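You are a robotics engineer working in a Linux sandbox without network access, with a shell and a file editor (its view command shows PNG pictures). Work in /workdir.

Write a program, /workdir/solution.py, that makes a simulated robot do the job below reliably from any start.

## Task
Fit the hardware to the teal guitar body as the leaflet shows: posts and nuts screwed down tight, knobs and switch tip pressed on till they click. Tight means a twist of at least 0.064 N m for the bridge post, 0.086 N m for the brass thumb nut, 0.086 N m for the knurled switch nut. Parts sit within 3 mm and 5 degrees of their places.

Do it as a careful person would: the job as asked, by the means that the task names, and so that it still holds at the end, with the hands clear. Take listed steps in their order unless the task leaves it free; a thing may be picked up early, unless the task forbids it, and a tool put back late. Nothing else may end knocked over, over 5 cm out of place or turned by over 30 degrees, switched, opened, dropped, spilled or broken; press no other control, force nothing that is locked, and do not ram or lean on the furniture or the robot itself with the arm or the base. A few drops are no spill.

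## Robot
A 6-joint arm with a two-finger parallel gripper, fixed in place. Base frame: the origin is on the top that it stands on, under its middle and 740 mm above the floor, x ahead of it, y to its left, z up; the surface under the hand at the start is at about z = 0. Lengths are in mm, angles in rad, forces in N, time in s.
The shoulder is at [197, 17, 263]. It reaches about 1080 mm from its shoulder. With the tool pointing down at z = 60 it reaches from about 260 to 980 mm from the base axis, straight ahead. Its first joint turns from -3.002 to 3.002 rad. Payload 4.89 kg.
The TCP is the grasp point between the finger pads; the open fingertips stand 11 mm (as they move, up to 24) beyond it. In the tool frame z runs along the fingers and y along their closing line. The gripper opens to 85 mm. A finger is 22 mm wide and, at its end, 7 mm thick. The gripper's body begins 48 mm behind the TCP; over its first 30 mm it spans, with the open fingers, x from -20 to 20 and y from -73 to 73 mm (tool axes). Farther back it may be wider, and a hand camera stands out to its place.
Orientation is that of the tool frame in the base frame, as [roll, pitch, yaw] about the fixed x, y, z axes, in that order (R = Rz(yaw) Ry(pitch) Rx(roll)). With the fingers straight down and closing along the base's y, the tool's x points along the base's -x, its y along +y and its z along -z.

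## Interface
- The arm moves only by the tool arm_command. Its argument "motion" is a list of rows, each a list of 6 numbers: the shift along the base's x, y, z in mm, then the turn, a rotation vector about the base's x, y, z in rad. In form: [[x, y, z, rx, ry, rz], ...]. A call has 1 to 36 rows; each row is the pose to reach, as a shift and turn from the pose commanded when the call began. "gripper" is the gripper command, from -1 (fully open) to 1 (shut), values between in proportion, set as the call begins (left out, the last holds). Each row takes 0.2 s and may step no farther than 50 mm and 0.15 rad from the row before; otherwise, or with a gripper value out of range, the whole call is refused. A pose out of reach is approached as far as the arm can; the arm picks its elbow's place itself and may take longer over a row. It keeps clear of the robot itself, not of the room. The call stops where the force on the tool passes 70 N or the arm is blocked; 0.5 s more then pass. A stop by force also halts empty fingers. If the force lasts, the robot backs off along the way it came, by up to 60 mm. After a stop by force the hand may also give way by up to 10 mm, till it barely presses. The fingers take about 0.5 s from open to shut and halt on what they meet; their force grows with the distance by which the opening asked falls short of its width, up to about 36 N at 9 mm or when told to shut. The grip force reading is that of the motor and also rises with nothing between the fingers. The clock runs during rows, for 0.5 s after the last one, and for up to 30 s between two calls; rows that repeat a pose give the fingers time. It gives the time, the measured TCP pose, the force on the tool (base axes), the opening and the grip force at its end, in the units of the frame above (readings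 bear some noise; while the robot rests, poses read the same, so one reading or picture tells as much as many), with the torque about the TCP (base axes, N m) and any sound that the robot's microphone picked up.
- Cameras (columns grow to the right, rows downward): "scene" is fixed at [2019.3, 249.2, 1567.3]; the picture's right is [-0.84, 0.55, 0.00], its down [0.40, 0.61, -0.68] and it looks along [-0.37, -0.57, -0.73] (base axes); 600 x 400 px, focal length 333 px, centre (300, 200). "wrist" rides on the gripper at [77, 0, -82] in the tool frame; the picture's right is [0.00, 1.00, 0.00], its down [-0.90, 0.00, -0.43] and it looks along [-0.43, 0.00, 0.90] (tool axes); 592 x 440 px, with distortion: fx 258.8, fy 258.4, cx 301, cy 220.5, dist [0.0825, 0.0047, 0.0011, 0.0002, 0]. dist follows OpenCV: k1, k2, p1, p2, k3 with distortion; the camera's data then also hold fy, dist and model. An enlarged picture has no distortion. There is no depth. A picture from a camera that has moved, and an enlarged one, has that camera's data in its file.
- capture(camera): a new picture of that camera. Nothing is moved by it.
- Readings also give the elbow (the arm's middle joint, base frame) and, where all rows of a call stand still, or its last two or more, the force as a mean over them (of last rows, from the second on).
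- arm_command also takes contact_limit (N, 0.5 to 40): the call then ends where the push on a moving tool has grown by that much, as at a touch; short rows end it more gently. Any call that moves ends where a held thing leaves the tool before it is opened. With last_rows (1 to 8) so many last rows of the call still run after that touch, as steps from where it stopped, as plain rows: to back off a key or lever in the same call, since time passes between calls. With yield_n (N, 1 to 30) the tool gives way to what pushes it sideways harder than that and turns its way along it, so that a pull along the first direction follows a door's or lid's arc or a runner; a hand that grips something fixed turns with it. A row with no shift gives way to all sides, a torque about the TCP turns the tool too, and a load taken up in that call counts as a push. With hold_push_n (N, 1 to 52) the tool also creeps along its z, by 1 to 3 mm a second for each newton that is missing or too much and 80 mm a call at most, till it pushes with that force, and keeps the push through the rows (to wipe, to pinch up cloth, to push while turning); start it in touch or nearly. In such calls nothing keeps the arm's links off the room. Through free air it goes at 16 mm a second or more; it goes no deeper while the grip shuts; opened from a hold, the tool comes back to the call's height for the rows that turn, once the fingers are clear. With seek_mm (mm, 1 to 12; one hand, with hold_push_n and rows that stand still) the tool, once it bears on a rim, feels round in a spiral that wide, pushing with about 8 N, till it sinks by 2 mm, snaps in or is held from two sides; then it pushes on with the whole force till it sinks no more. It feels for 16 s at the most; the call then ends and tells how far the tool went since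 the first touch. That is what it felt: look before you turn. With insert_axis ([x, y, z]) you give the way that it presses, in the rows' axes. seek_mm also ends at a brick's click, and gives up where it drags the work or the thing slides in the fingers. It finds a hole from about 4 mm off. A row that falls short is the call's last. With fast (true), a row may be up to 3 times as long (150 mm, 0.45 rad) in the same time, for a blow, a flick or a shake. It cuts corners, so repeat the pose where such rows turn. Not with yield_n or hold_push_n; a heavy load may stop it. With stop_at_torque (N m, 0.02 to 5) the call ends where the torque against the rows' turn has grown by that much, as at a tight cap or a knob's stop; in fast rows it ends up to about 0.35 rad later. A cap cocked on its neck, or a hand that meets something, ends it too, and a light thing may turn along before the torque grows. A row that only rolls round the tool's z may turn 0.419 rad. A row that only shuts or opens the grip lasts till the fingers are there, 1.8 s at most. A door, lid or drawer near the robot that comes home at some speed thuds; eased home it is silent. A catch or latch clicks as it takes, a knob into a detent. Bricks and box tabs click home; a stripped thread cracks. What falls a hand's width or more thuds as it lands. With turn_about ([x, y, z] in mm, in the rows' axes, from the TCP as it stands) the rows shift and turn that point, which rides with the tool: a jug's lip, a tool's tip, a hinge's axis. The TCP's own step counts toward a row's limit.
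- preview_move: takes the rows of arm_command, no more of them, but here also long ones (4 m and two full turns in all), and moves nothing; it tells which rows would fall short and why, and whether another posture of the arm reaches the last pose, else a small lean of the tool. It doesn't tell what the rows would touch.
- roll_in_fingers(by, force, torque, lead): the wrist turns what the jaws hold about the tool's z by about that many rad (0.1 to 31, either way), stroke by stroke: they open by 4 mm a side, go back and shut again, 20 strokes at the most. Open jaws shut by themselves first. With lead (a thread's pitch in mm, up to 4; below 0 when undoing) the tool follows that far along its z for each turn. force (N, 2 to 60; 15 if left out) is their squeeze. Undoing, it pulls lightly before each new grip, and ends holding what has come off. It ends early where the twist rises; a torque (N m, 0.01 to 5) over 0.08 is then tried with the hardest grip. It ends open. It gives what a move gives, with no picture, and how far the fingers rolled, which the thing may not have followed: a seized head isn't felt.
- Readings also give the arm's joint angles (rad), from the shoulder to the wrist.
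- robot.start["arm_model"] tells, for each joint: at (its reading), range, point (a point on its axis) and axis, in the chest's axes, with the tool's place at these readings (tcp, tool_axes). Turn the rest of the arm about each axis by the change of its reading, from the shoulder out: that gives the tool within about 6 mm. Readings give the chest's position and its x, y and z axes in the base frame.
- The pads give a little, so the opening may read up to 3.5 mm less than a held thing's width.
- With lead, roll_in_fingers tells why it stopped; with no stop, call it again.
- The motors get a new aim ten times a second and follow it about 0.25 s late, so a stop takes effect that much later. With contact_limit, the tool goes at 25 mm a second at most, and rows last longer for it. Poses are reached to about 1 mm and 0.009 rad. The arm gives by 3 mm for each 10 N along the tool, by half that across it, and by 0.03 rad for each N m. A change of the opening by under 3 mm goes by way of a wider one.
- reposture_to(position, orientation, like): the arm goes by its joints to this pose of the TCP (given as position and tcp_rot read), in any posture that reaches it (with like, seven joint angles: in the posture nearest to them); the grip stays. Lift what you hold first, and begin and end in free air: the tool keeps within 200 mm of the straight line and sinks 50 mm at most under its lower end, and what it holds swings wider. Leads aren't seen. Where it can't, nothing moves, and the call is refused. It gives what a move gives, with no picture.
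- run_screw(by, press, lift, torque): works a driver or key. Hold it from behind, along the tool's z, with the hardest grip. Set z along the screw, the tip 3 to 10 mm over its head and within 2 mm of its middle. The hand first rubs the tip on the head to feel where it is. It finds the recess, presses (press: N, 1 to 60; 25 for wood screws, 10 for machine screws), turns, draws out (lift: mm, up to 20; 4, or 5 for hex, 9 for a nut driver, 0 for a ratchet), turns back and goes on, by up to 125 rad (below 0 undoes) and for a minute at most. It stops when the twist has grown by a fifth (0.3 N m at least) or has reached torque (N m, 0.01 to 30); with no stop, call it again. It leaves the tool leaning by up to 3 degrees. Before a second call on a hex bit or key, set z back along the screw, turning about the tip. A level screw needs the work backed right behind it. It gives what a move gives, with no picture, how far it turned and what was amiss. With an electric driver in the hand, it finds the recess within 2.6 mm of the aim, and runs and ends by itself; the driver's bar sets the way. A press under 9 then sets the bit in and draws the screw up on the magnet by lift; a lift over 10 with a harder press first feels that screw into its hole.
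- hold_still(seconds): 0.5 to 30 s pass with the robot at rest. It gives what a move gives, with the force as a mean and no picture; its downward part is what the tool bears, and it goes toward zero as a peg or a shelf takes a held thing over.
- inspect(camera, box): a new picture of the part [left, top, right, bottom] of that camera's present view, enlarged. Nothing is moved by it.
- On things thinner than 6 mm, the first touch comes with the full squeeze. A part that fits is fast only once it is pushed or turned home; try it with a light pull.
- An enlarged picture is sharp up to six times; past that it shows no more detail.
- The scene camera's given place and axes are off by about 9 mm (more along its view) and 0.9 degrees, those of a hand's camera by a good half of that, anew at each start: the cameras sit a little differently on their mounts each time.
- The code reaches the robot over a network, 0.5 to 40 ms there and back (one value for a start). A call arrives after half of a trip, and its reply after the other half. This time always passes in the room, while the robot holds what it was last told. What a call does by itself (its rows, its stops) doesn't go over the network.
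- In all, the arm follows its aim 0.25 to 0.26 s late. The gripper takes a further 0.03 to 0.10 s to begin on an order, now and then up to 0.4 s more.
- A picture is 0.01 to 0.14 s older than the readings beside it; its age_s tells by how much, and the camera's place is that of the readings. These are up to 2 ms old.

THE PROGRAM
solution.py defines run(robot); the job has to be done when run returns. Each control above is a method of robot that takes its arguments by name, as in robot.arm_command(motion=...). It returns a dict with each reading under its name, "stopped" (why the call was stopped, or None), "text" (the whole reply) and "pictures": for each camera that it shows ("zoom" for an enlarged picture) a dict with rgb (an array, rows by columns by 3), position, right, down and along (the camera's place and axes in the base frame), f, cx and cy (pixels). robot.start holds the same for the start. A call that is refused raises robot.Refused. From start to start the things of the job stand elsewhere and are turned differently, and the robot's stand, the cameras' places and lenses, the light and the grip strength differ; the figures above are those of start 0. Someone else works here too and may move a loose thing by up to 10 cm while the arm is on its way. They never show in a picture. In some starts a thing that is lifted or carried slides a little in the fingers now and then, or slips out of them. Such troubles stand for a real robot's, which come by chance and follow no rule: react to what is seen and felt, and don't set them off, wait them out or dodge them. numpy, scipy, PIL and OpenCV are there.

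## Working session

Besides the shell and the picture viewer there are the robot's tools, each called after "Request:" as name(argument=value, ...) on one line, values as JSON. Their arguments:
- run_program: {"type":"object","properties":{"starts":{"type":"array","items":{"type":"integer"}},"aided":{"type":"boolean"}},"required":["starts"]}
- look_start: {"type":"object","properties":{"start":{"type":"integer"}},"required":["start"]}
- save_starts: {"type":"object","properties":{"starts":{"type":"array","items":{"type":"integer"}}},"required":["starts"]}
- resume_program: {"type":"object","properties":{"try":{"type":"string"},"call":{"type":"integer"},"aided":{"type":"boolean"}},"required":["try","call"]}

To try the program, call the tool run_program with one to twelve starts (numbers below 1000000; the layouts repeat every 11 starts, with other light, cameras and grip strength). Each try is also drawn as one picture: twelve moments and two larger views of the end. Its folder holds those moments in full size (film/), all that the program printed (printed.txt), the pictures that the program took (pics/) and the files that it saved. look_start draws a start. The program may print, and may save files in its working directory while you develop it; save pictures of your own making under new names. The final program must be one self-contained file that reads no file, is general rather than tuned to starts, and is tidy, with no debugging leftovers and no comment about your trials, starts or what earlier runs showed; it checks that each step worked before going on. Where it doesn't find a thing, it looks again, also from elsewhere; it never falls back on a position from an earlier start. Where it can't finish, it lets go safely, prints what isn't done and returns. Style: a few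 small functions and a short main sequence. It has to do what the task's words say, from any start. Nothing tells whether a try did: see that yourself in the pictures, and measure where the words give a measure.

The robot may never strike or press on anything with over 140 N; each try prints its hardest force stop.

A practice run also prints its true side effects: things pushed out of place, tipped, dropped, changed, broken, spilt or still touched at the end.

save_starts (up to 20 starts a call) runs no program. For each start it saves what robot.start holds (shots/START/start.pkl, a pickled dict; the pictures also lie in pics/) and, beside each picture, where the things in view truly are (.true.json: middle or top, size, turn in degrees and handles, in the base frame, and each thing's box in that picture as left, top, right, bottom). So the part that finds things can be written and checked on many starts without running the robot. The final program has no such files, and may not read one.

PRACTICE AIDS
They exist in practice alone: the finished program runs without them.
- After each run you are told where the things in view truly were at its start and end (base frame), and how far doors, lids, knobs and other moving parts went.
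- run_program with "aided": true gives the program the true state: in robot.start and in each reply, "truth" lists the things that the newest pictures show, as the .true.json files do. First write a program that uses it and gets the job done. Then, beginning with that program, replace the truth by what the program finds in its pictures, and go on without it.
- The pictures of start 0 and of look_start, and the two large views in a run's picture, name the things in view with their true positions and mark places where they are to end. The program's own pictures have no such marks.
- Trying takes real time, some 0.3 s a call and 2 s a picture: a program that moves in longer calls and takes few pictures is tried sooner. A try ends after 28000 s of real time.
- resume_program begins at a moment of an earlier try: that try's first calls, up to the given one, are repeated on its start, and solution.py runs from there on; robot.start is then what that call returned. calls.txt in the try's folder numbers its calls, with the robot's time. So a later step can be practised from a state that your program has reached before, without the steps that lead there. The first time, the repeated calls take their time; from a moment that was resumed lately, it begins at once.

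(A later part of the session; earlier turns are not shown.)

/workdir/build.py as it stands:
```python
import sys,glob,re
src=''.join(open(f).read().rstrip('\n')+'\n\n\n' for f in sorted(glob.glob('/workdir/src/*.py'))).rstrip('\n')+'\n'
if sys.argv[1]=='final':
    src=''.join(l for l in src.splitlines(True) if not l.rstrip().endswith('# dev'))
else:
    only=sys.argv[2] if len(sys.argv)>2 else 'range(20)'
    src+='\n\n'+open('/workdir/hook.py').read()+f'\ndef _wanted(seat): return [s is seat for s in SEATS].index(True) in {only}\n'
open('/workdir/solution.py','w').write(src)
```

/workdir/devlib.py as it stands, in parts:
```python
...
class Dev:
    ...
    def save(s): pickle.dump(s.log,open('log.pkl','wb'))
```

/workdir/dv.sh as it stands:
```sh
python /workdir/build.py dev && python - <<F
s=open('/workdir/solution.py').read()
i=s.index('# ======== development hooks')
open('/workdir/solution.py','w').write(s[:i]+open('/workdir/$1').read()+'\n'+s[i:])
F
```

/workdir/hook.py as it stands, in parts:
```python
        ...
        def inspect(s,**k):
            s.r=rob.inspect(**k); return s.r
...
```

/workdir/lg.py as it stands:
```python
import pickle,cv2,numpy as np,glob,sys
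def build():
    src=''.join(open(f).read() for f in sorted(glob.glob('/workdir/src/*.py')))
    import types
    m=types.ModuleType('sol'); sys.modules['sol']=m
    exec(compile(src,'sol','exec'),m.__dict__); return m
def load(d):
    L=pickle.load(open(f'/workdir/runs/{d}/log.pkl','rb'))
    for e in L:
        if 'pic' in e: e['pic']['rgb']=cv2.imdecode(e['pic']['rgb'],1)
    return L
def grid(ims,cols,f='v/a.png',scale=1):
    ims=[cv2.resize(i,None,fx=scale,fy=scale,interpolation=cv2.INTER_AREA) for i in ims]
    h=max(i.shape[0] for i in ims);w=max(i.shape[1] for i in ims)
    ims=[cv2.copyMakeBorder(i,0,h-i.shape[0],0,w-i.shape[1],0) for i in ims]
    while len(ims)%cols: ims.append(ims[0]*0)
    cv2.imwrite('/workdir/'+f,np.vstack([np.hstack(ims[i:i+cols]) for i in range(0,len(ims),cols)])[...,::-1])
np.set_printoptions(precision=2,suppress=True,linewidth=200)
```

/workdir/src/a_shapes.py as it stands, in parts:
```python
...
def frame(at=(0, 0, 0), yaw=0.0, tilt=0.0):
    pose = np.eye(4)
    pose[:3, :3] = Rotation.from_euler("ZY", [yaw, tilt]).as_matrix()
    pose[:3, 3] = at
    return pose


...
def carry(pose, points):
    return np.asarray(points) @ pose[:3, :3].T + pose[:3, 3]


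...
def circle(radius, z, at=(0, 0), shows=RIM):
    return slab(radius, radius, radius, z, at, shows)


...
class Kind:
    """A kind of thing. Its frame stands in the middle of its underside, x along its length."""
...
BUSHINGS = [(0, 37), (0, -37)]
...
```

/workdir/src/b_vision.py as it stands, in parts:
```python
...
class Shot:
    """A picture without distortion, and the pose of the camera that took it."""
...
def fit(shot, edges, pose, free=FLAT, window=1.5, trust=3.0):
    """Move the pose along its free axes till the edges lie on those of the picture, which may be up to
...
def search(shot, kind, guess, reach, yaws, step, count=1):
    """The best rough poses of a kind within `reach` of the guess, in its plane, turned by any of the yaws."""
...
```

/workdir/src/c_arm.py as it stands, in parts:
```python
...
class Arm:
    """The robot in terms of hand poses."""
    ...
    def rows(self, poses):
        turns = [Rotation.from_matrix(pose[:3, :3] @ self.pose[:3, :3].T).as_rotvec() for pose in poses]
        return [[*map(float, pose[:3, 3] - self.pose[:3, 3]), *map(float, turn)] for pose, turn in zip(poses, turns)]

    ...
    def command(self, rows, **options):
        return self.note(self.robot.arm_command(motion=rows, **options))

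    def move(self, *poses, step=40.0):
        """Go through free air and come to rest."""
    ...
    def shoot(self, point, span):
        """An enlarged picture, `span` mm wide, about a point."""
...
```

View /workdir/v/a.png

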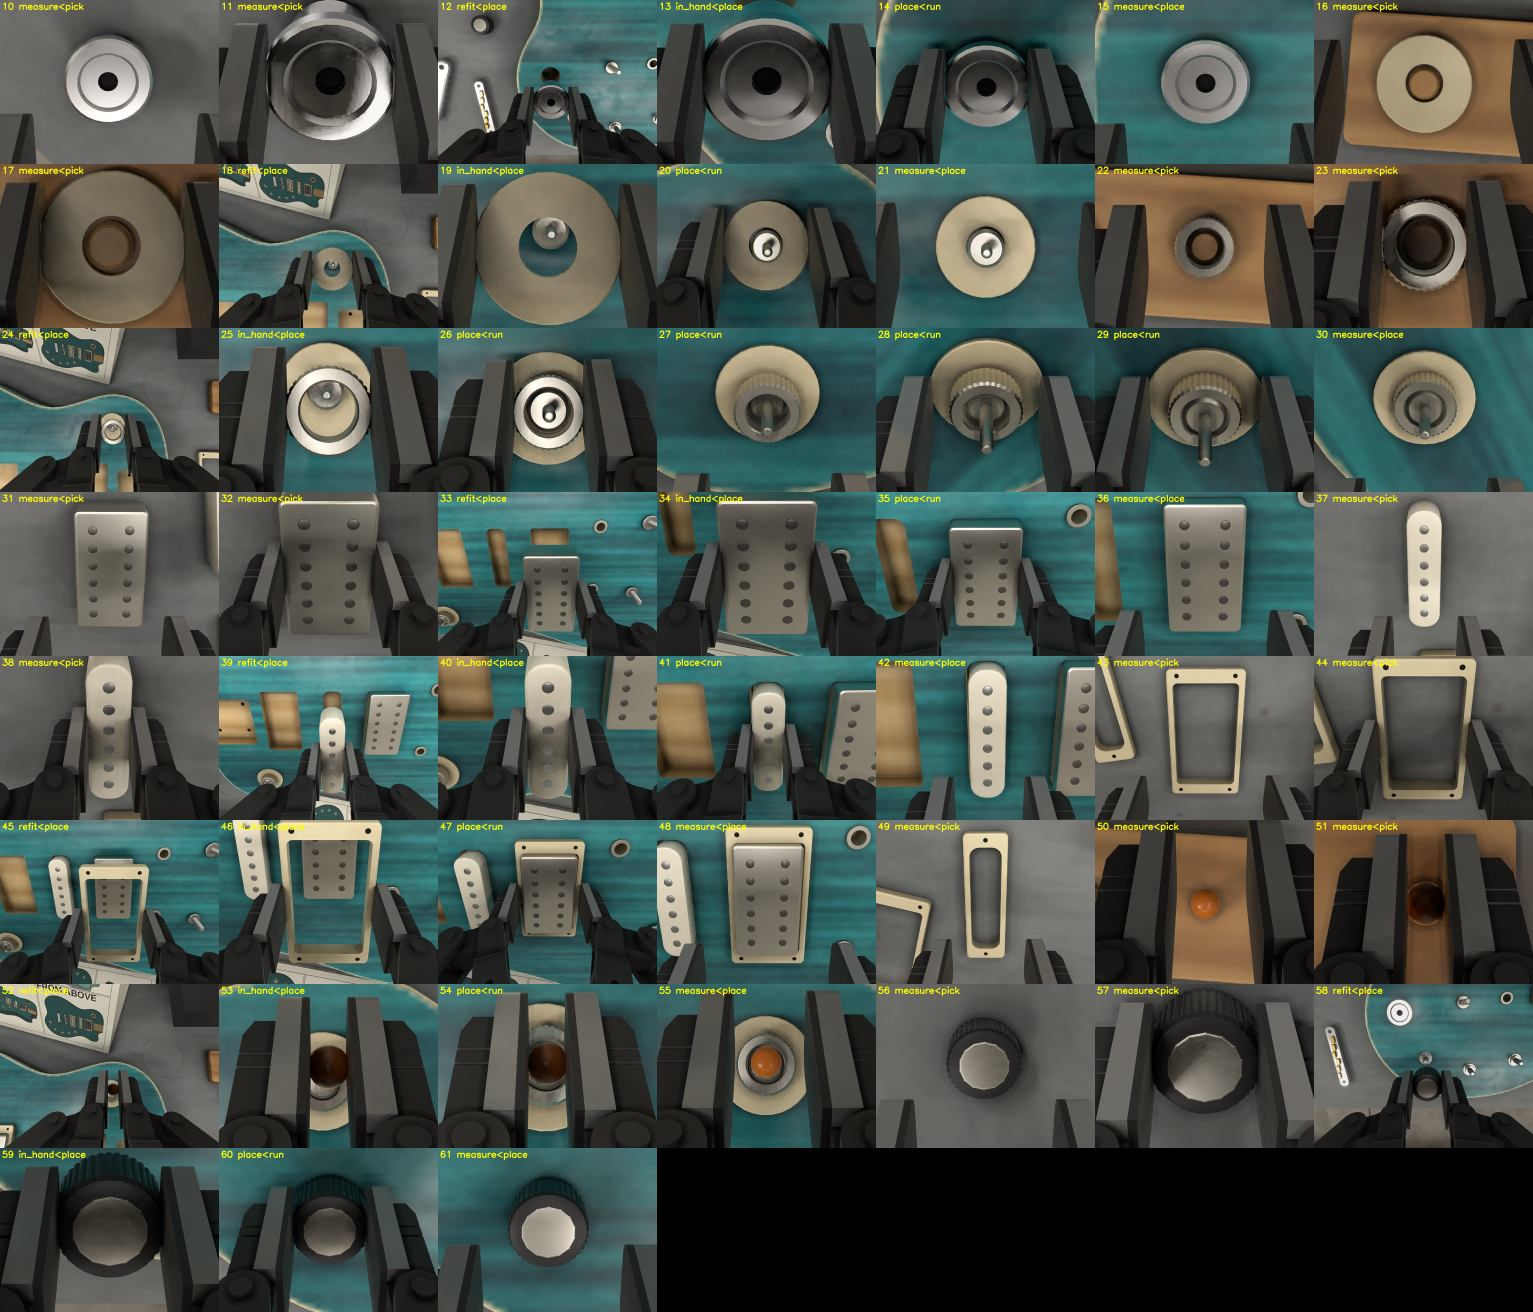

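```bash
cd /workdir && ls runs/017_start0/film; python -c "
from lg import *
L=load('017_start0')
for i,e in enumerate(L):
    for t in e['truth'] or []:
        if 'slim pickup ring' in t['name'] and i>40: print(i,t)
"; sed -n 305,335p runs/017_start0/calls.txt | tr '\n' ';'; python -c "
from PIL import Image
im=Image.open('runs/017_start0/film.png'); print(im.size); im.crop((0,600,1280,1000)).save('v/a.png')"
cat > e3.py <<'E'
def run(robot):
    arm=Arm(robot)
    arm.move(frame((310,-480,120),np.pi))
    cmd=arm.pose[:3,3].copy(); p0=arm.pose.copy()
    def go(d,n=1,**k):
        d=np.array(d,float); rows=[[*(d*(i+1)/n),0,0,0] for i in range(n)]
        a=arm.pose[:3,3].copy(); arm.command(rows+rows[-1:]*3,**k); cmd[:]+=d
        print(d,'step err',arm.pose[:3,3]-a-d,'total',arm.pose[:3,3]-cmd,'rot',Rotation.from_matrix(arm.pose[:3,:3]@p0[:3,:3].T).as_rotvec()*1000)
    for i in range(6): go((0,0,-2))
    for i in range(6): go((0,0,-0.2))
    for i in range(3): go((0,0,0))
    for i in range(5): go((0.2,0,0))
    for i in range(5): go((0,-0.05,0))
    for i in range(5): go((0,0,-4),4,contact_limit=10)
    for i in range(4): go((0,0,10),2)
E
bash dv.sh e3.py
```

```text
00_0s.png
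01_25s.png
02_41s.png
03_86s.png
04_123s.png
05_155s.png
06_183s.png
07_228s.png
08_394s.png
09_487s.png
10_571s.png
11_683s.png
41 {'name': 'slim pickup ring', 'centre': [341.0, -82.0, 4.0], 'size': [26.0, 88.0, 7.0], 'yaw': 97.0, 'tilt': 0, 'foot_top_z': [0.0, 7.0]}
42 {'name': 'slim pickup ring', 'centre': [341.0, -82.0, 4.0], 'size': [26.0, 88.0, 7.0], 'yaw': 97.0, 'tilt': 0, 'foot_top_z': [0.0, 7.0]}
43 {'name': 'slim pickup ring', 'centre': [341.0, -82.0, 4.0], 'size': [26.0, 88.0, 7.0], 'yaw': 97.0, 'tilt': 0, 'foot_top_z': [0.0, 7.0]}
44 {'name': 'slim pickup ring', 'centre': [341.0, -82.0, 4.0], 'size': [26.0, 88.0, 7.0], 'yaw': 97.0, 'tilt': 0, 'foot_top_z': [0.0, 7.0]}
45 {'name': 'slim pickup ring', 'centre': [341.0, -82.0, 4.0], 'size': [26.0, 88.0, 7.0], 'yaw': 97.0, 'tilt': 0, 'foot_top_z': [0.0, 7.0]}
46 {'name': 'slim pickup ring', 'centre': [341.0, -82.0, 4.0], 'size': [26.0, 88.0, 7.0], 'yaw': 97.0, 'tilt': 0, 'foot_top_z': [0.0, 7.0]}
47 {'name': 'slim pickup ring', 'centre': [341.0, -82.0, 4.0], 'size': [26.0, 88.0, 7.0], 'yaw': 97.0, 'tilt': 0, 'foot_top_z': [0.0, 7.0]}
48 {'name': 'slim pickup ring', 'centre': [341.0, -82.0, 4.0], 'size': [26.0, 88.0, 7.0], 'yaw': 97.0, 'tilt': 0, 'foot_top_z': [0.0, 7.0]}
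49 {'name': 'slim pickup ring', 'centre': [341.0, -82.0, 4.0], 'size': [26.0, 88.0, 7.0], 'yaw': 97.0, 'tilt': 0, 'foot_top_z': [0.0, 7.0]}
50 {'name': 'slim pickup ring', 'centre': [268.0, -112.0, 4.0], 'size': [26.0, 88.0, 7.0], 'yaw': 97.0, 'tilt': 0, 'foot_top_z': [0.0, 7.0]}
51 {'name': 'slim pickup ring', 'centre': [268.0, -112.0, 4.0], 'size': [26.0, 88.0, 7.0], 'yaw': 97.0, 'tilt': 0, 'foot_top_z': [0.0, 7.0]}
52 {'name': 'slim pickup ring', 'centre': [268.0, -112.0, 4.0], 'size': [26.0, 88.0, 7.0], 'yaw': 97.0, 'tilt': 0, 'foot_top_z': [0.0, 7.0]}
53 {'name': 'slim pickup ring', 'centre': [268.0, -112.0, 4.0], 'size': [26.0, 88.0, 7.0], 'yaw': 97.0, 'tilt': 0, 'foot_top_z': [0.0, 7.0]}
54 {'name': 'slim pickup ring', 'centre': [268.0, -112.0, 4.0], 'size': [26.0, 88.0, 7.0], 'yaw': 97.0, 'tilt': 0, 'foot_top_z': [0.0, 7.0]}
55 {'name': 'slim pickup ring', 'centre': [268.0, -112.0, 4.0], 'size': [26.0, 88.0, 7.0], 'yaw': 97.0, 'tilt': 0, 'foot_top_z': [0.0, 7.0]}
56 {'name': 'slim pickup ring', 'centre': [268.0, -112.0, 4.0], 'size': [26.0, 88.0, 7.0], 'yaw': 97.0, 'tilt': 0, 'foot_top_z': [0.0, 7.0]}
57 {'name': 'slim pickup ring', 'centre': [268.0, -112.0, 4.0], 'size': [26.0, 88.0, 7.0], 'yaw': 97.0, 'tilt': 0, 'foot_top_z': [0.0, 7.0]}
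58 {'name': 'slim pickup ring', 'centre': [268.0, -112.0, 4.0], 'size': [26.0, 88.0, 7.0], 'yaw': 97.0, 'tilt': 0, 'foot_top_z': [0.0, 7.0]}
59 {'name': 'slim pickup ring', 'centre': [268.0, -112.0, 4.0], 'size': [26.0, 88.0, 7.0], 'yaw': 97.0, 'tilt': 0, 'foot_top_z': [0.0, 7.0]}
60 {'name': 'slim pickup ring', 'centre': [268.0, -112.0, 4.0], 'size': [26.0, 88.0, 7.0], 'yaw': 97.0, 'tilt': 0, 'foot_top_z': [0.0, 7.0]}
61 {'name': 'slim pickup ring', 'centre': [268.0, -112.0, 4.0], 'size': [26.0, 88.0, 7.0], 'yaw': 97.0, 'tilt': 0, 'foot_top_z': [0.0, 7.0]}
305 574.2 s preview_move;306 574.3 s preview_move;307 574.3 s preview_move;308 574.4 s preview_move;309 574.4 s preview_move;310 574.5 s preview_move;311 574.5 s preview_move;312 574.5 s preview_move;313 574.6 s preview_move;314 574.6 s preview_move;315 574.7 s preview_move;316 574.7 s preview_move;317 574.8 s preview_move;318 574.8 s preview_move;319 576.3 s arm_command;320 581.9 s arm_command;321 584.6 s arm_command;322 584.6 s inspect;323 586.3 s arm_command;324 587.7 s arm_command;325 589.6 s arm_command;326 590.9 s arm_command;327 592.3 s arm_command;328 593.6 s arm_command;329 594.9 s arm_command;330 596.3 s arm_command;331 597.6 s arm_command;332 598.9 s arm_command;333 600.3 s arm_command;334 602.0 s arm_command;335 602.0 s inspect;(1280, 1000)
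```

View /workdir/v/a.png

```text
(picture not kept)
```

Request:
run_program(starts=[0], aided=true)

```text
start 0: the program ran to its end; ended at 57 s after 36 calls; force stops 0; side effects: none; picture: runs/018_start0/film.png
truly, at the start (base frame, mm): black pickup middle [426.0, -169.0, 11.0], turned 95.0 degrees; wide pickup ring middle [313.0, -147.0, 4.0], turned 88.0 degrees; slim white pickup middle [452.0, -58.0, 11.0], turned 97.0 degrees; slim pickup ring middle [341.0, -82.0, 4.0], turned 97.0 degrees; silver pickup middle [425.0, 6.0, 11.0], turned 87.0 degrees; wide pickup ring middle [296.0, -17.0, 4.0], turned 82.0 degrees; saddle bridge middle [423.0, -689.0, 6.0], turned 98.0 degrees; tailpiece middle [397.0, -754.0, 6.0], turned 71.0 degrees; jack cup middle [465.0, -813.0, 13.0], turned 116.0 degrees; switch disc middle [190.0, -116.0, 21.0], turned 86.0 degrees; bridge post middle [154.0, -767.0, 19.0], turned 99.0 degrees; bridge post middle [147.0, -726.0, 19.0], turned 99.0 degrees; brass thumb nut middle [160.0, -809.0, 21.0], turned 99.0 degrees; control knob middle [304.0, -681.0, 8.0], turned 89.0 degrees; control knob middle [233.0, -769.0, 8.0], turned 112.0 degrees; control knob middle [231.0, -822.0, 8.0], turned 54.0 degrees
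truly, at the end (base frame, mm): black pickup middle [426.0, -169.0, 11.0], turned 95.0 degrees; wide pickup ring middle [313.0, -147.0, 4.0], turned 88.0 degrees; slim white pickup middle [452.0, -58.0, 11.0], turned 97.0 degrees; silver pickup middle [425.0, 6.0, 11.0], turned 87.0 degrees; wide pickup ring middle [296.0, -17.0, 4.0], turned 82.0 degrees; tailpiece middle [397.0, -754.0, 6.0], turned 71.0 degrees; bridge post middle [154.0, -767.0, 19.0], turned 99.0 degrees; bridge post middle [147.0, -726.0, 19.0], turned 99.0 degrees; control knob middle [304.0, -681.0, 8.0], turned 89.0 degrees; teal guitar body middle [312.0, -429.0, 35.0], turned 90.0 degrees; leaflet middle [19.0, -475.0, 133.0], turned 74.0 degrees; post holder middle [157.0, -788.0, 11.0], turned 99.0 degrees; switch parts holder middle [193.0, -74.0, 12.0], turned 86.0 degrees
0.2] total [ 0.7 -0.4  0. ] rot [0. 0. 0.]
[ 0.  0. -2.] step err [-0.2  0.1 -0.1] total [ 0.5 -0.3 -0.1] rot [0. 0. 0.]
[ 0.  0. -2.] step err [-0.4 -1.   0.5] total [ 0.1 -1.3  0.4] rot [0. 0. 0.]
[ 0.  0. -2.] step err [-0.4  1.3  0. ] total [-0.3  0.   0.4] rot [0. 0. 0.]
[ 0.   0.  -0.2] step err [ 0.9 -0.5  0.1] total [ 0.6 -0.5  0.5] rot [0. 0. 0.]
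[ 0.   0.  -0.2] step err [0.  0.  0.2] total [ 0.6 -0.5  0.7] rot [0. 0. 0.]
[ 0.   0.  -0.2] step err [0.  0.  0.2] total [ 0.6 -0.5  0.9] rot [0. 0. 0.]
[ 0.   0.  -0.2] step err [0.  0.  0.2] total [ 0.6 -0.5  1.1] rot [0. 0. 0.]
[ 0.   0.  -0.2] step err [0.  0.  0.2] total [ 0.6 -0.5  1.3] rot [0. 0. 0.]
[ 0.   0.  -0.2] step err [-0.4 -0.8 -0.5] total [ 0.2 -1.3  0.8] rot [0. 0. 0.]
[0. 0. 0.] step err [0. 0. 0.] total [ 0.2 -1.3  0.8] rot [0. 0. 0.]
[0. 0. 0.] step err [0. 0. 0.] total [ 0.2 -1.3  0.8] rot [0. 0. 0.]
[0. 0. 0.] step err [0. 0. 0.] total [ 0.2 -1.3  0.8] rot [0. 0. 0.]
[0.2 0.  0. ] step err [ 0.2  0.8 -0.4] total [ 0.4 -0.5  0.4] rot [0. 0. 0.]
[0.2 0.  0. ] step err [-0.3  0.   0. ] total [ 0.1 -0.5  0.4] rot [0. 0. 0.]
[0.2 0.  0. ] step err [-0.1  0.   0. ] total [ 0.  -0.5  0.4] rot [0. 0. 0.]
[0.2 0.  0. ] step err [-0.2  0.   0. ] total [-0.2 -0.5  0.4] rot [0. 0. 0.]
[0.2 0.  0. ] step err [-0.2  0.   0. ] total [-0.4 -0.5  0.4] rot [0. 0. 0.]
[ 0.   -0.05  0.  ] step err [-0.1   0.05  0.  ] total [-0.5  -0.45  0.4 ] rot [0. 0. 0.]
[ 0.   -0.05  0.  ] step err [-0.4  -0.75  0.  ] total [-0.9 -1.2  0.4] rot [0. 0. 0.]
[ 0.   -0.05  0.  ] step err [0.   0.05 0.  ] total [-0.9  -1.15  0.4 ] rot [0. 0. 0.]
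[ 0.   -0.05  0.  ] step err [0.   0.05 0.  ] total [-0.9 -1.1  0.4] rot [0. 0. 0.]
[ 0.   -0.05  0.  ] step err [0.7  1.05 0.1 ] total [-0.2  -0.05  0.5 ] rot [0. 0. 0.]
[ 0.  0. -4.] step err [-0.7 -0.8 -0.1] total [-0.9  -0.85  0.4 ] rot [0. 0. 0.]
[ 0.  0. -4.] step err [0.4 0.  0.1] total [-0.5  -0.85  0.5 ] rot [0. 0. 0.]
[ 0.  0. -4.] step err [ 0.6 -0.5 -0.1] total [ 0.1  -1.35  0.4 ] rot [0. 0. 0.]
[ 0.  0. -4.] step err [0.1 0.  0.2] total [ 0.2  -1.35  0.6 ] rot [0. 0. 0.]
[ 0.  0. -4.] step err [0.1 0.1 0.1] total [ 0.3  -1.25  0.7 ] rot [0. 0. 0.]
[ 0.  0. 10.] step err [-0.9  0.5 -0.7] total [-0.6  -0.75  0.  ] rot [0. 0. 0.]
[ 0.  0. 10.] step err [ 0.3 -0.4  0.5] total [-0.3  -1.15  0.5 ] rot [0. 0. 0.]
[ 0.  0. 10.] step err [0.2 0.1 0.5] total [-0.1  -1.05  1.  ] rot [0. 0. 0.]
[ 0.  0. 10.] step err [-0.3  0.  -0.9] total [-0.4  -1.05  0.1 ] rot [0. 0. 0.]
```

```bash
cd /workdir && head -12 runs/018_start0/printed.txt
```

```text
[ 0.  0. -2.] step err [-0.1 -0.1  0. ] total [-0.1 -0.1  0. ] rot [0. 0. 0.]
[ 0.  0. -2.] step err [ 0.2  0.  -0.2] total [ 0.1 -0.1 -0.2] rot [0. 0. 0.]
[ 0.  0. -2.] step err [ 0.6 -0.3  0.2] total [ 0.7 -0.4  0. ] rot [0. 0. 0.]
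[ 0.  0. -2.] step err [-0.2  0.1 -0.1] total [ 0.5 -0.3 -0.1] rot [0. 0. 0.]
[ 0.  0. -2.] step err [-0.4 -1.   0.5] total [ 0.1 -1.3  0.4] rot [0. 0. 0.]
[ 0.  0. -2.] step err [-0.4  1.3  0. ] total [-0.3  0.   0.4] rot [0. 0. 0.]
[ 0.   0.  -0.2] step err [ 0.9 -0.5  0.1] total [ 0.6 -0.5  0.5] rot [0. 0. 0.]
[ 0.   0.  -0.2] step err [0.  0.  0.2] total [ 0.6 -0.5  0.7] rot [0. 0. 0.]
[ 0.   0.  -0.2] step err [0.  0.  0.2] total [ 0.6 -0.5  0.9] rot [0. 0. 0.]
[ 0.   0.  -0.2] step err [0.  0.  0.2] total [ 0.6 -0.5  1.1] rot [0. 0. 0.]
[ 0.   0.  -0.2] step err [0.  0.  0.2] total [ 0.6 -0.5  1.3] rot [0. 0. 0.]
[ 0.   0.  -0.2] step err [-0.4 -0.8 -0.5] total [ 0.2 -1.3  0.8] rot [0. 0. 0.]
```

```bash
cd /workdir && cat > e3.py <<'E'
def run(robot):
    arm=Arm(robot)
    arm.move(frame((300,-480,110),np.pi,0.44))
    cmd=arm.pose[:3,3].copy()
    body=frame((310.2,-480,0),np.pi/2); at=BUSHINGS[1]; K=Kind('b',(13,13,2),44,[circle(6.4,44),circle(4.26,44)],circle(5,44))
    sh=arm.shoot(carry(body,(*at,44)),40); cam0=sh.pose
    m,_=search(sh,K,body@frame((*at,0)),14,[0],0.3)[0]; m0,s=fit(sh,K.edges,m,(X,Y)); print(s)
    r=robot.inspect(camera='wrist',box=[251,184,351,258]); c0=np.array(r['pictures']['zoom']['position']); p0=cmd.copy()
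    def go(d,n=1,**k):
        d=np.array(d,float); rows=[[*(d*(i+1)/n),0,0,0] for i in range(n)]
        arm.command(rows+rows[-1:]*3,**k); cmd[:]+=d
        r=robot.inspect(camera='wrist',box=[251,184,351,258]); pic=r['pictures']['zoom']
        cam=cam0.copy(); cam[:3,3]+=cmd-p0
        m,s=fit(Shot(pic,cam),K.edges,m0,(X,Y),2.0,10)
        print(d,'read-cmd',arm.pose[:3,3]-cmd,'cam-cmd',np.array(pic['position'])-c0-(cmd-p0),'seen-cmd',(m0-m)[:2,3],round(s,2),arm.reply['joint angles'][:4])
    for i in range(6): go((0,0,-2))
    for i in range(7): go((0,0,-0.2))
    for i in range(7): go((0.2,0,0))
    for i in range(6): go((0,-0.05,0))
E
bash dv.sh e3.py
```

```text
(no output)
```

Request:
run_program(starts=[0], aided=true)

```text
start 0: the program ran to its end; ended at 45 s after 56 calls; force stops 0; side effects: none; picture: runs/019_start0/film.png
truly, at the start (base frame, mm): black pickup middle [426.0, -169.0, 11.0], turned 95.0 degrees; wide pickup ring middle [313.0, -147.0, 4.0], turned 88.0 degrees; slim white pickup middle [452.0, -58.0, 11.0], turned 97.0 degrees; slim pickup ring middle [341.0, -82.0, 4.0], turned 97.0 degrees; silver pickup middle [425.0, 6.0, 11.0], turned 87.0 degrees; wide pickup ring middle [296.0, -17.0, 4.0], turned 82.0 degrees; saddle bridge middle [423.0, -689.0, 6.0], turned 98.0 degrees; tailpiece middle [397.0, -754.0, 6.0], turned 71.0 degrees; jack cup middle [465.0, -813.0, 13.0], turned 116.0 degrees; switch disc middle [190.0, -116.0, 21.0], turned 86.0 degrees; bridge post middle [154.0, -767.0, 19.0], turned 99.0 degrees; bridge post middle [147.0, -726.0, 19.0], turned 99.0 degrees; brass thumb nut middle [160.0, -809.0, 21.0], turned 99.0 degrees; control knob middle [304.0, -681.0, 8.0],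 turned 89.0 degrees; control knob middle [233.0, -769.0, 8.0], turned 112.0 degrees; control knob middle [231.0, -822.0, 8.0], turned 54.0 degrees
truly, at the end (base frame, mm): black pickup middle [426.0, -169.0, 11.0], turned 95.0 degrees; wide pickup ring middle [313.0, -147.0, 4.0], turned 88.0 degrees; slim white pickup middle [452.0, -58.0, 11.0], turned 97.0 degrees; silver pickup middle [425.0, 6.0, 11.0], turned 87.0 degrees; wide pickup ring middle [296.0, -17.0, 4.0], turned 82.0 degrees; saddle bridge middle [423.0, -689.0, 6.0], turned 98.0 degrees; tailpiece middle [397.0, -754.0, 6.0], turned 71.0 degrees; control knob middle [304.0, -681.0, 8.0], turned 89.0 degrees; teal guitar body middle [312.0, -429.0, 35.0], turned 90.0 degrees; leaflet middle [19.0, -475.0, 133.0], turned 74.0 degrees; post holder middle [157.0, -788.0, 11.0], turned 99.0 degrees; switch parts holder middle [193.0, -74.0, 12.0], turned 86.0 degrees
-1.566, 0.426, 0.0, 2.166]
[ 0.   0.  -0.2] read-cmd [ 0.4 -0.4  0.2] cam-cmd [ 0.5 -0.2  0.3] seen-cmd [ 0.4 -0.4] 1.0 [-1.566, 0.426, 0.0, 2.166]
[ 0.   0.  -0.2] read-cmd [ 0.4 -0.4  0.4] cam-cmd [ 0.5 -0.2  0.5] seen-cmd [ 0.41 -0.4 ] 1.0 [-1.566, 0.426, 0.0, 2.166]
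[ 0.   0.  -0.2] read-cmd [ 0.4 -0.3  0.6] cam-cmd [ 0.5 -0.1  0.7] seen-cmd [ 0.42 -0.39] 1.0 [-1.566, 0.426, 0.0, 2.166]
[ 0.   0.  -0.2] read-cmd [ 0.4 -0.4  0.8] cam-cmd [ 0.5 -0.2  0.9] seen-cmd [ 0.44 -0.41] 1.0 [-1.566, 0.426, 0.0, 2.166]
[ 0.   0.  -0.2] read-cmd [ 0.2 -0.8  0.4] cam-cmd [ 0.3 -0.9  0.5] seen-cmd [ 0.16 -0.9 ] 1.0 [-1.566, 0.428, 0.0, 2.164]
[ 0.   0.  -0.2] read-cmd [ 0.2 -0.8  0.6] cam-cmd [ 0.3 -0.9  0.7] seen-cmd [ 0.16 -0.9 ] 1.0 [-1.566, 0.428, 0.0, 2.164]
[ 0.   0.  -0.2] read-cmd [ 0.2 -0.8  0.8] cam-cmd [ 0.3 -0.9  0.9] seen-cmd [ 0.18 -0.91] 1.0 [-1.566, 0.428, 0.0, 2.164]
[0.2 0.  0. ] read-cmd [ 0.2 -0.8  0. ] cam-cmd [ 0.1 -0.8  0.1] seen-cmd [-0.08 -0.91] 1.0 [-1.566, 0.429, 0.0, 2.164]
[0.2 0.  0. ] read-cmd [ 0.  -0.8 -0.1] cam-cmd [-0.2 -0.8  0.1] seen-cmd [-0.28 -0.9 ] 1.0 [-1.566, 0.429, 0.0, 2.164]
[0.2 0.  0. ] read-cmd [-0.2 -0.8 -0.1] cam-cmd [-0.3 -0.8  0. ] seen-cmd [-0.47 -0.89] 1.0 [-1.566, 0.429, 0.0, 2.164]
[0.2 0.  0. ] read-cmd [-0.4 -0.8 -0.1] cam-cmd [-0.5 -0.8  0.1] seen-cmd [-0.67 -0.9 ] 1.0 [-1.566, 0.429, 0.0, 2.164]
[0.2 0.  0. ] read-cmd [ 0.  -0.9 -0.2] cam-cmd [ 0.2 -0.8 -0.1] seen-cmd [ 0.02 -0.7 ] 1.0 [-1.564, 0.429, 0.0, 2.164]
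[0.2 0.  0. ] read-cmd [-0.2 -0.9 -0.3] cam-cmd [ 0.  -0.8 -0.1] seen-cmd [-0.18 -0.69] 1.0 [-1.564, 0.429, 0.0, 2.164]
[0.2 0.  0. ] read-cmd [-0.4 -0.9 -0.3] cam-cmd [-0.2 -0.8 -0.2] seen-cmd [-0.38 -0.69] 1.0 [-1.564, 0.429, 0.0, 2.164]
[ 0.   -0.05  0.  ] read-cmd [-0.4  -0.85 -0.3 ] cam-cmd [-0.2  -0.75 -0.2 ] seen-cmd [-0.38 -0.64] 1.0 [-1.564, 0.429, 0.0, 2.164]
[ 0.   -0.05  0.  ] read-cmd [-0.8 -1.3 -0.2] cam-cmd [-0.7 -1.5 -0.4] seen-cmd [-0.9  -1.41] 1.0 [-1.566, 0.431, 0.0, 2.162]
[ 0.   -0.05  0.  ] read-cmd [-0.8  -1.25 -0.2 ] cam-cmd [-0.7  -1.45 -0.4 ] seen-cmd [-0.89 -1.35] 1.0 [-1.566, 0.431, 0.0, 2.162]
[ 0.   -0.05  0.  ] read-cmd [-0.8 -1.2 -0.2] cam-cmd [-0.7 -1.4 -0.4] seen-cmd [-0.89 -1.3 ] 1.0 [-1.566, 0.431, 0.0, 2.162]
[ 0.   -0.05  0.  ] read-cmd [ 0.   -0.25 -0.2 ] cam-cmd [-0.3  -0.15 -0.3 ] seen-cmd [-0.34 -0.43] 1.0 [-1.564, 0.429, 0.0, 2.164]
[ 0.   -0.05  0.  ] read-cmd [ 0.  -0.2 -0.2] cam-cmd [-0.3 -0.1 -0.3] seen-cmd [-0.34 -0.37] 1.0 [-1.564, 0.429, 0.0, 2.164]
```

```bash
cd /workdir && head -8 runs/019_start0/printed.txt
```

```text
1.0
[ 0.  0. -2.] read-cmd [ 0.  -0.3 -0.5] cam-cmd [ 0.3  0.  -0.6] seen-cmd [-0.05 -0.07] 1.0 [-1.567, 0.401, 0.0, 2.162]
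[ 0.  0. -2.] read-cmd [ 0.   0.  -0.7] cam-cmd [ 0.4 -0.1 -0.5] seen-cmd [-0.03 -0.07] 1.0 [-1.567, 0.407, 0.0, 2.162]
[ 0.  0. -2.] read-cmd [ 1.  -0.8 -0.4] cam-cmd [ 1.1 -0.6 -0.3] seen-cmd [ 0.86 -0.65] 1.0 [-1.566, 0.412, 0.0, 2.161]
[ 0.  0. -2.] read-cmd [ 1.  -0.7 -0.5] cam-cmd [ 1.1 -0.7 -0.3] seen-cmd [ 0.84 -0.66] 1.0 [-1.566, 0.417, 0.0, 2.162]
[ 0.  0. -2.] read-cmd [ 0.4 -1.6 -0.2] cam-cmd [ 0.6 -1.4 -0.4] seen-cmd [ 0.32 -1.5 ] 1.0 [-1.566, 0.422, 0.0, 2.161]
[ 0.  0. -2.] read-cmd [ 0.4 -0.3  0. ] cam-cmd [ 0.5 -0.1  0.1] seen-cmd [ 0.39 -0.38] 1.0 [-1.566, 0.426, 0.0, 2.166]
[ 0.   0.  -0.2] read-cmd [ 0.4 -0.4  0.2] cam-cmd [ 0.5 -0.2  0.3] seen-cmd [ 0.4 -0.4] 1.0 [-1.566, 0.426, 0.0, 2.166]
```

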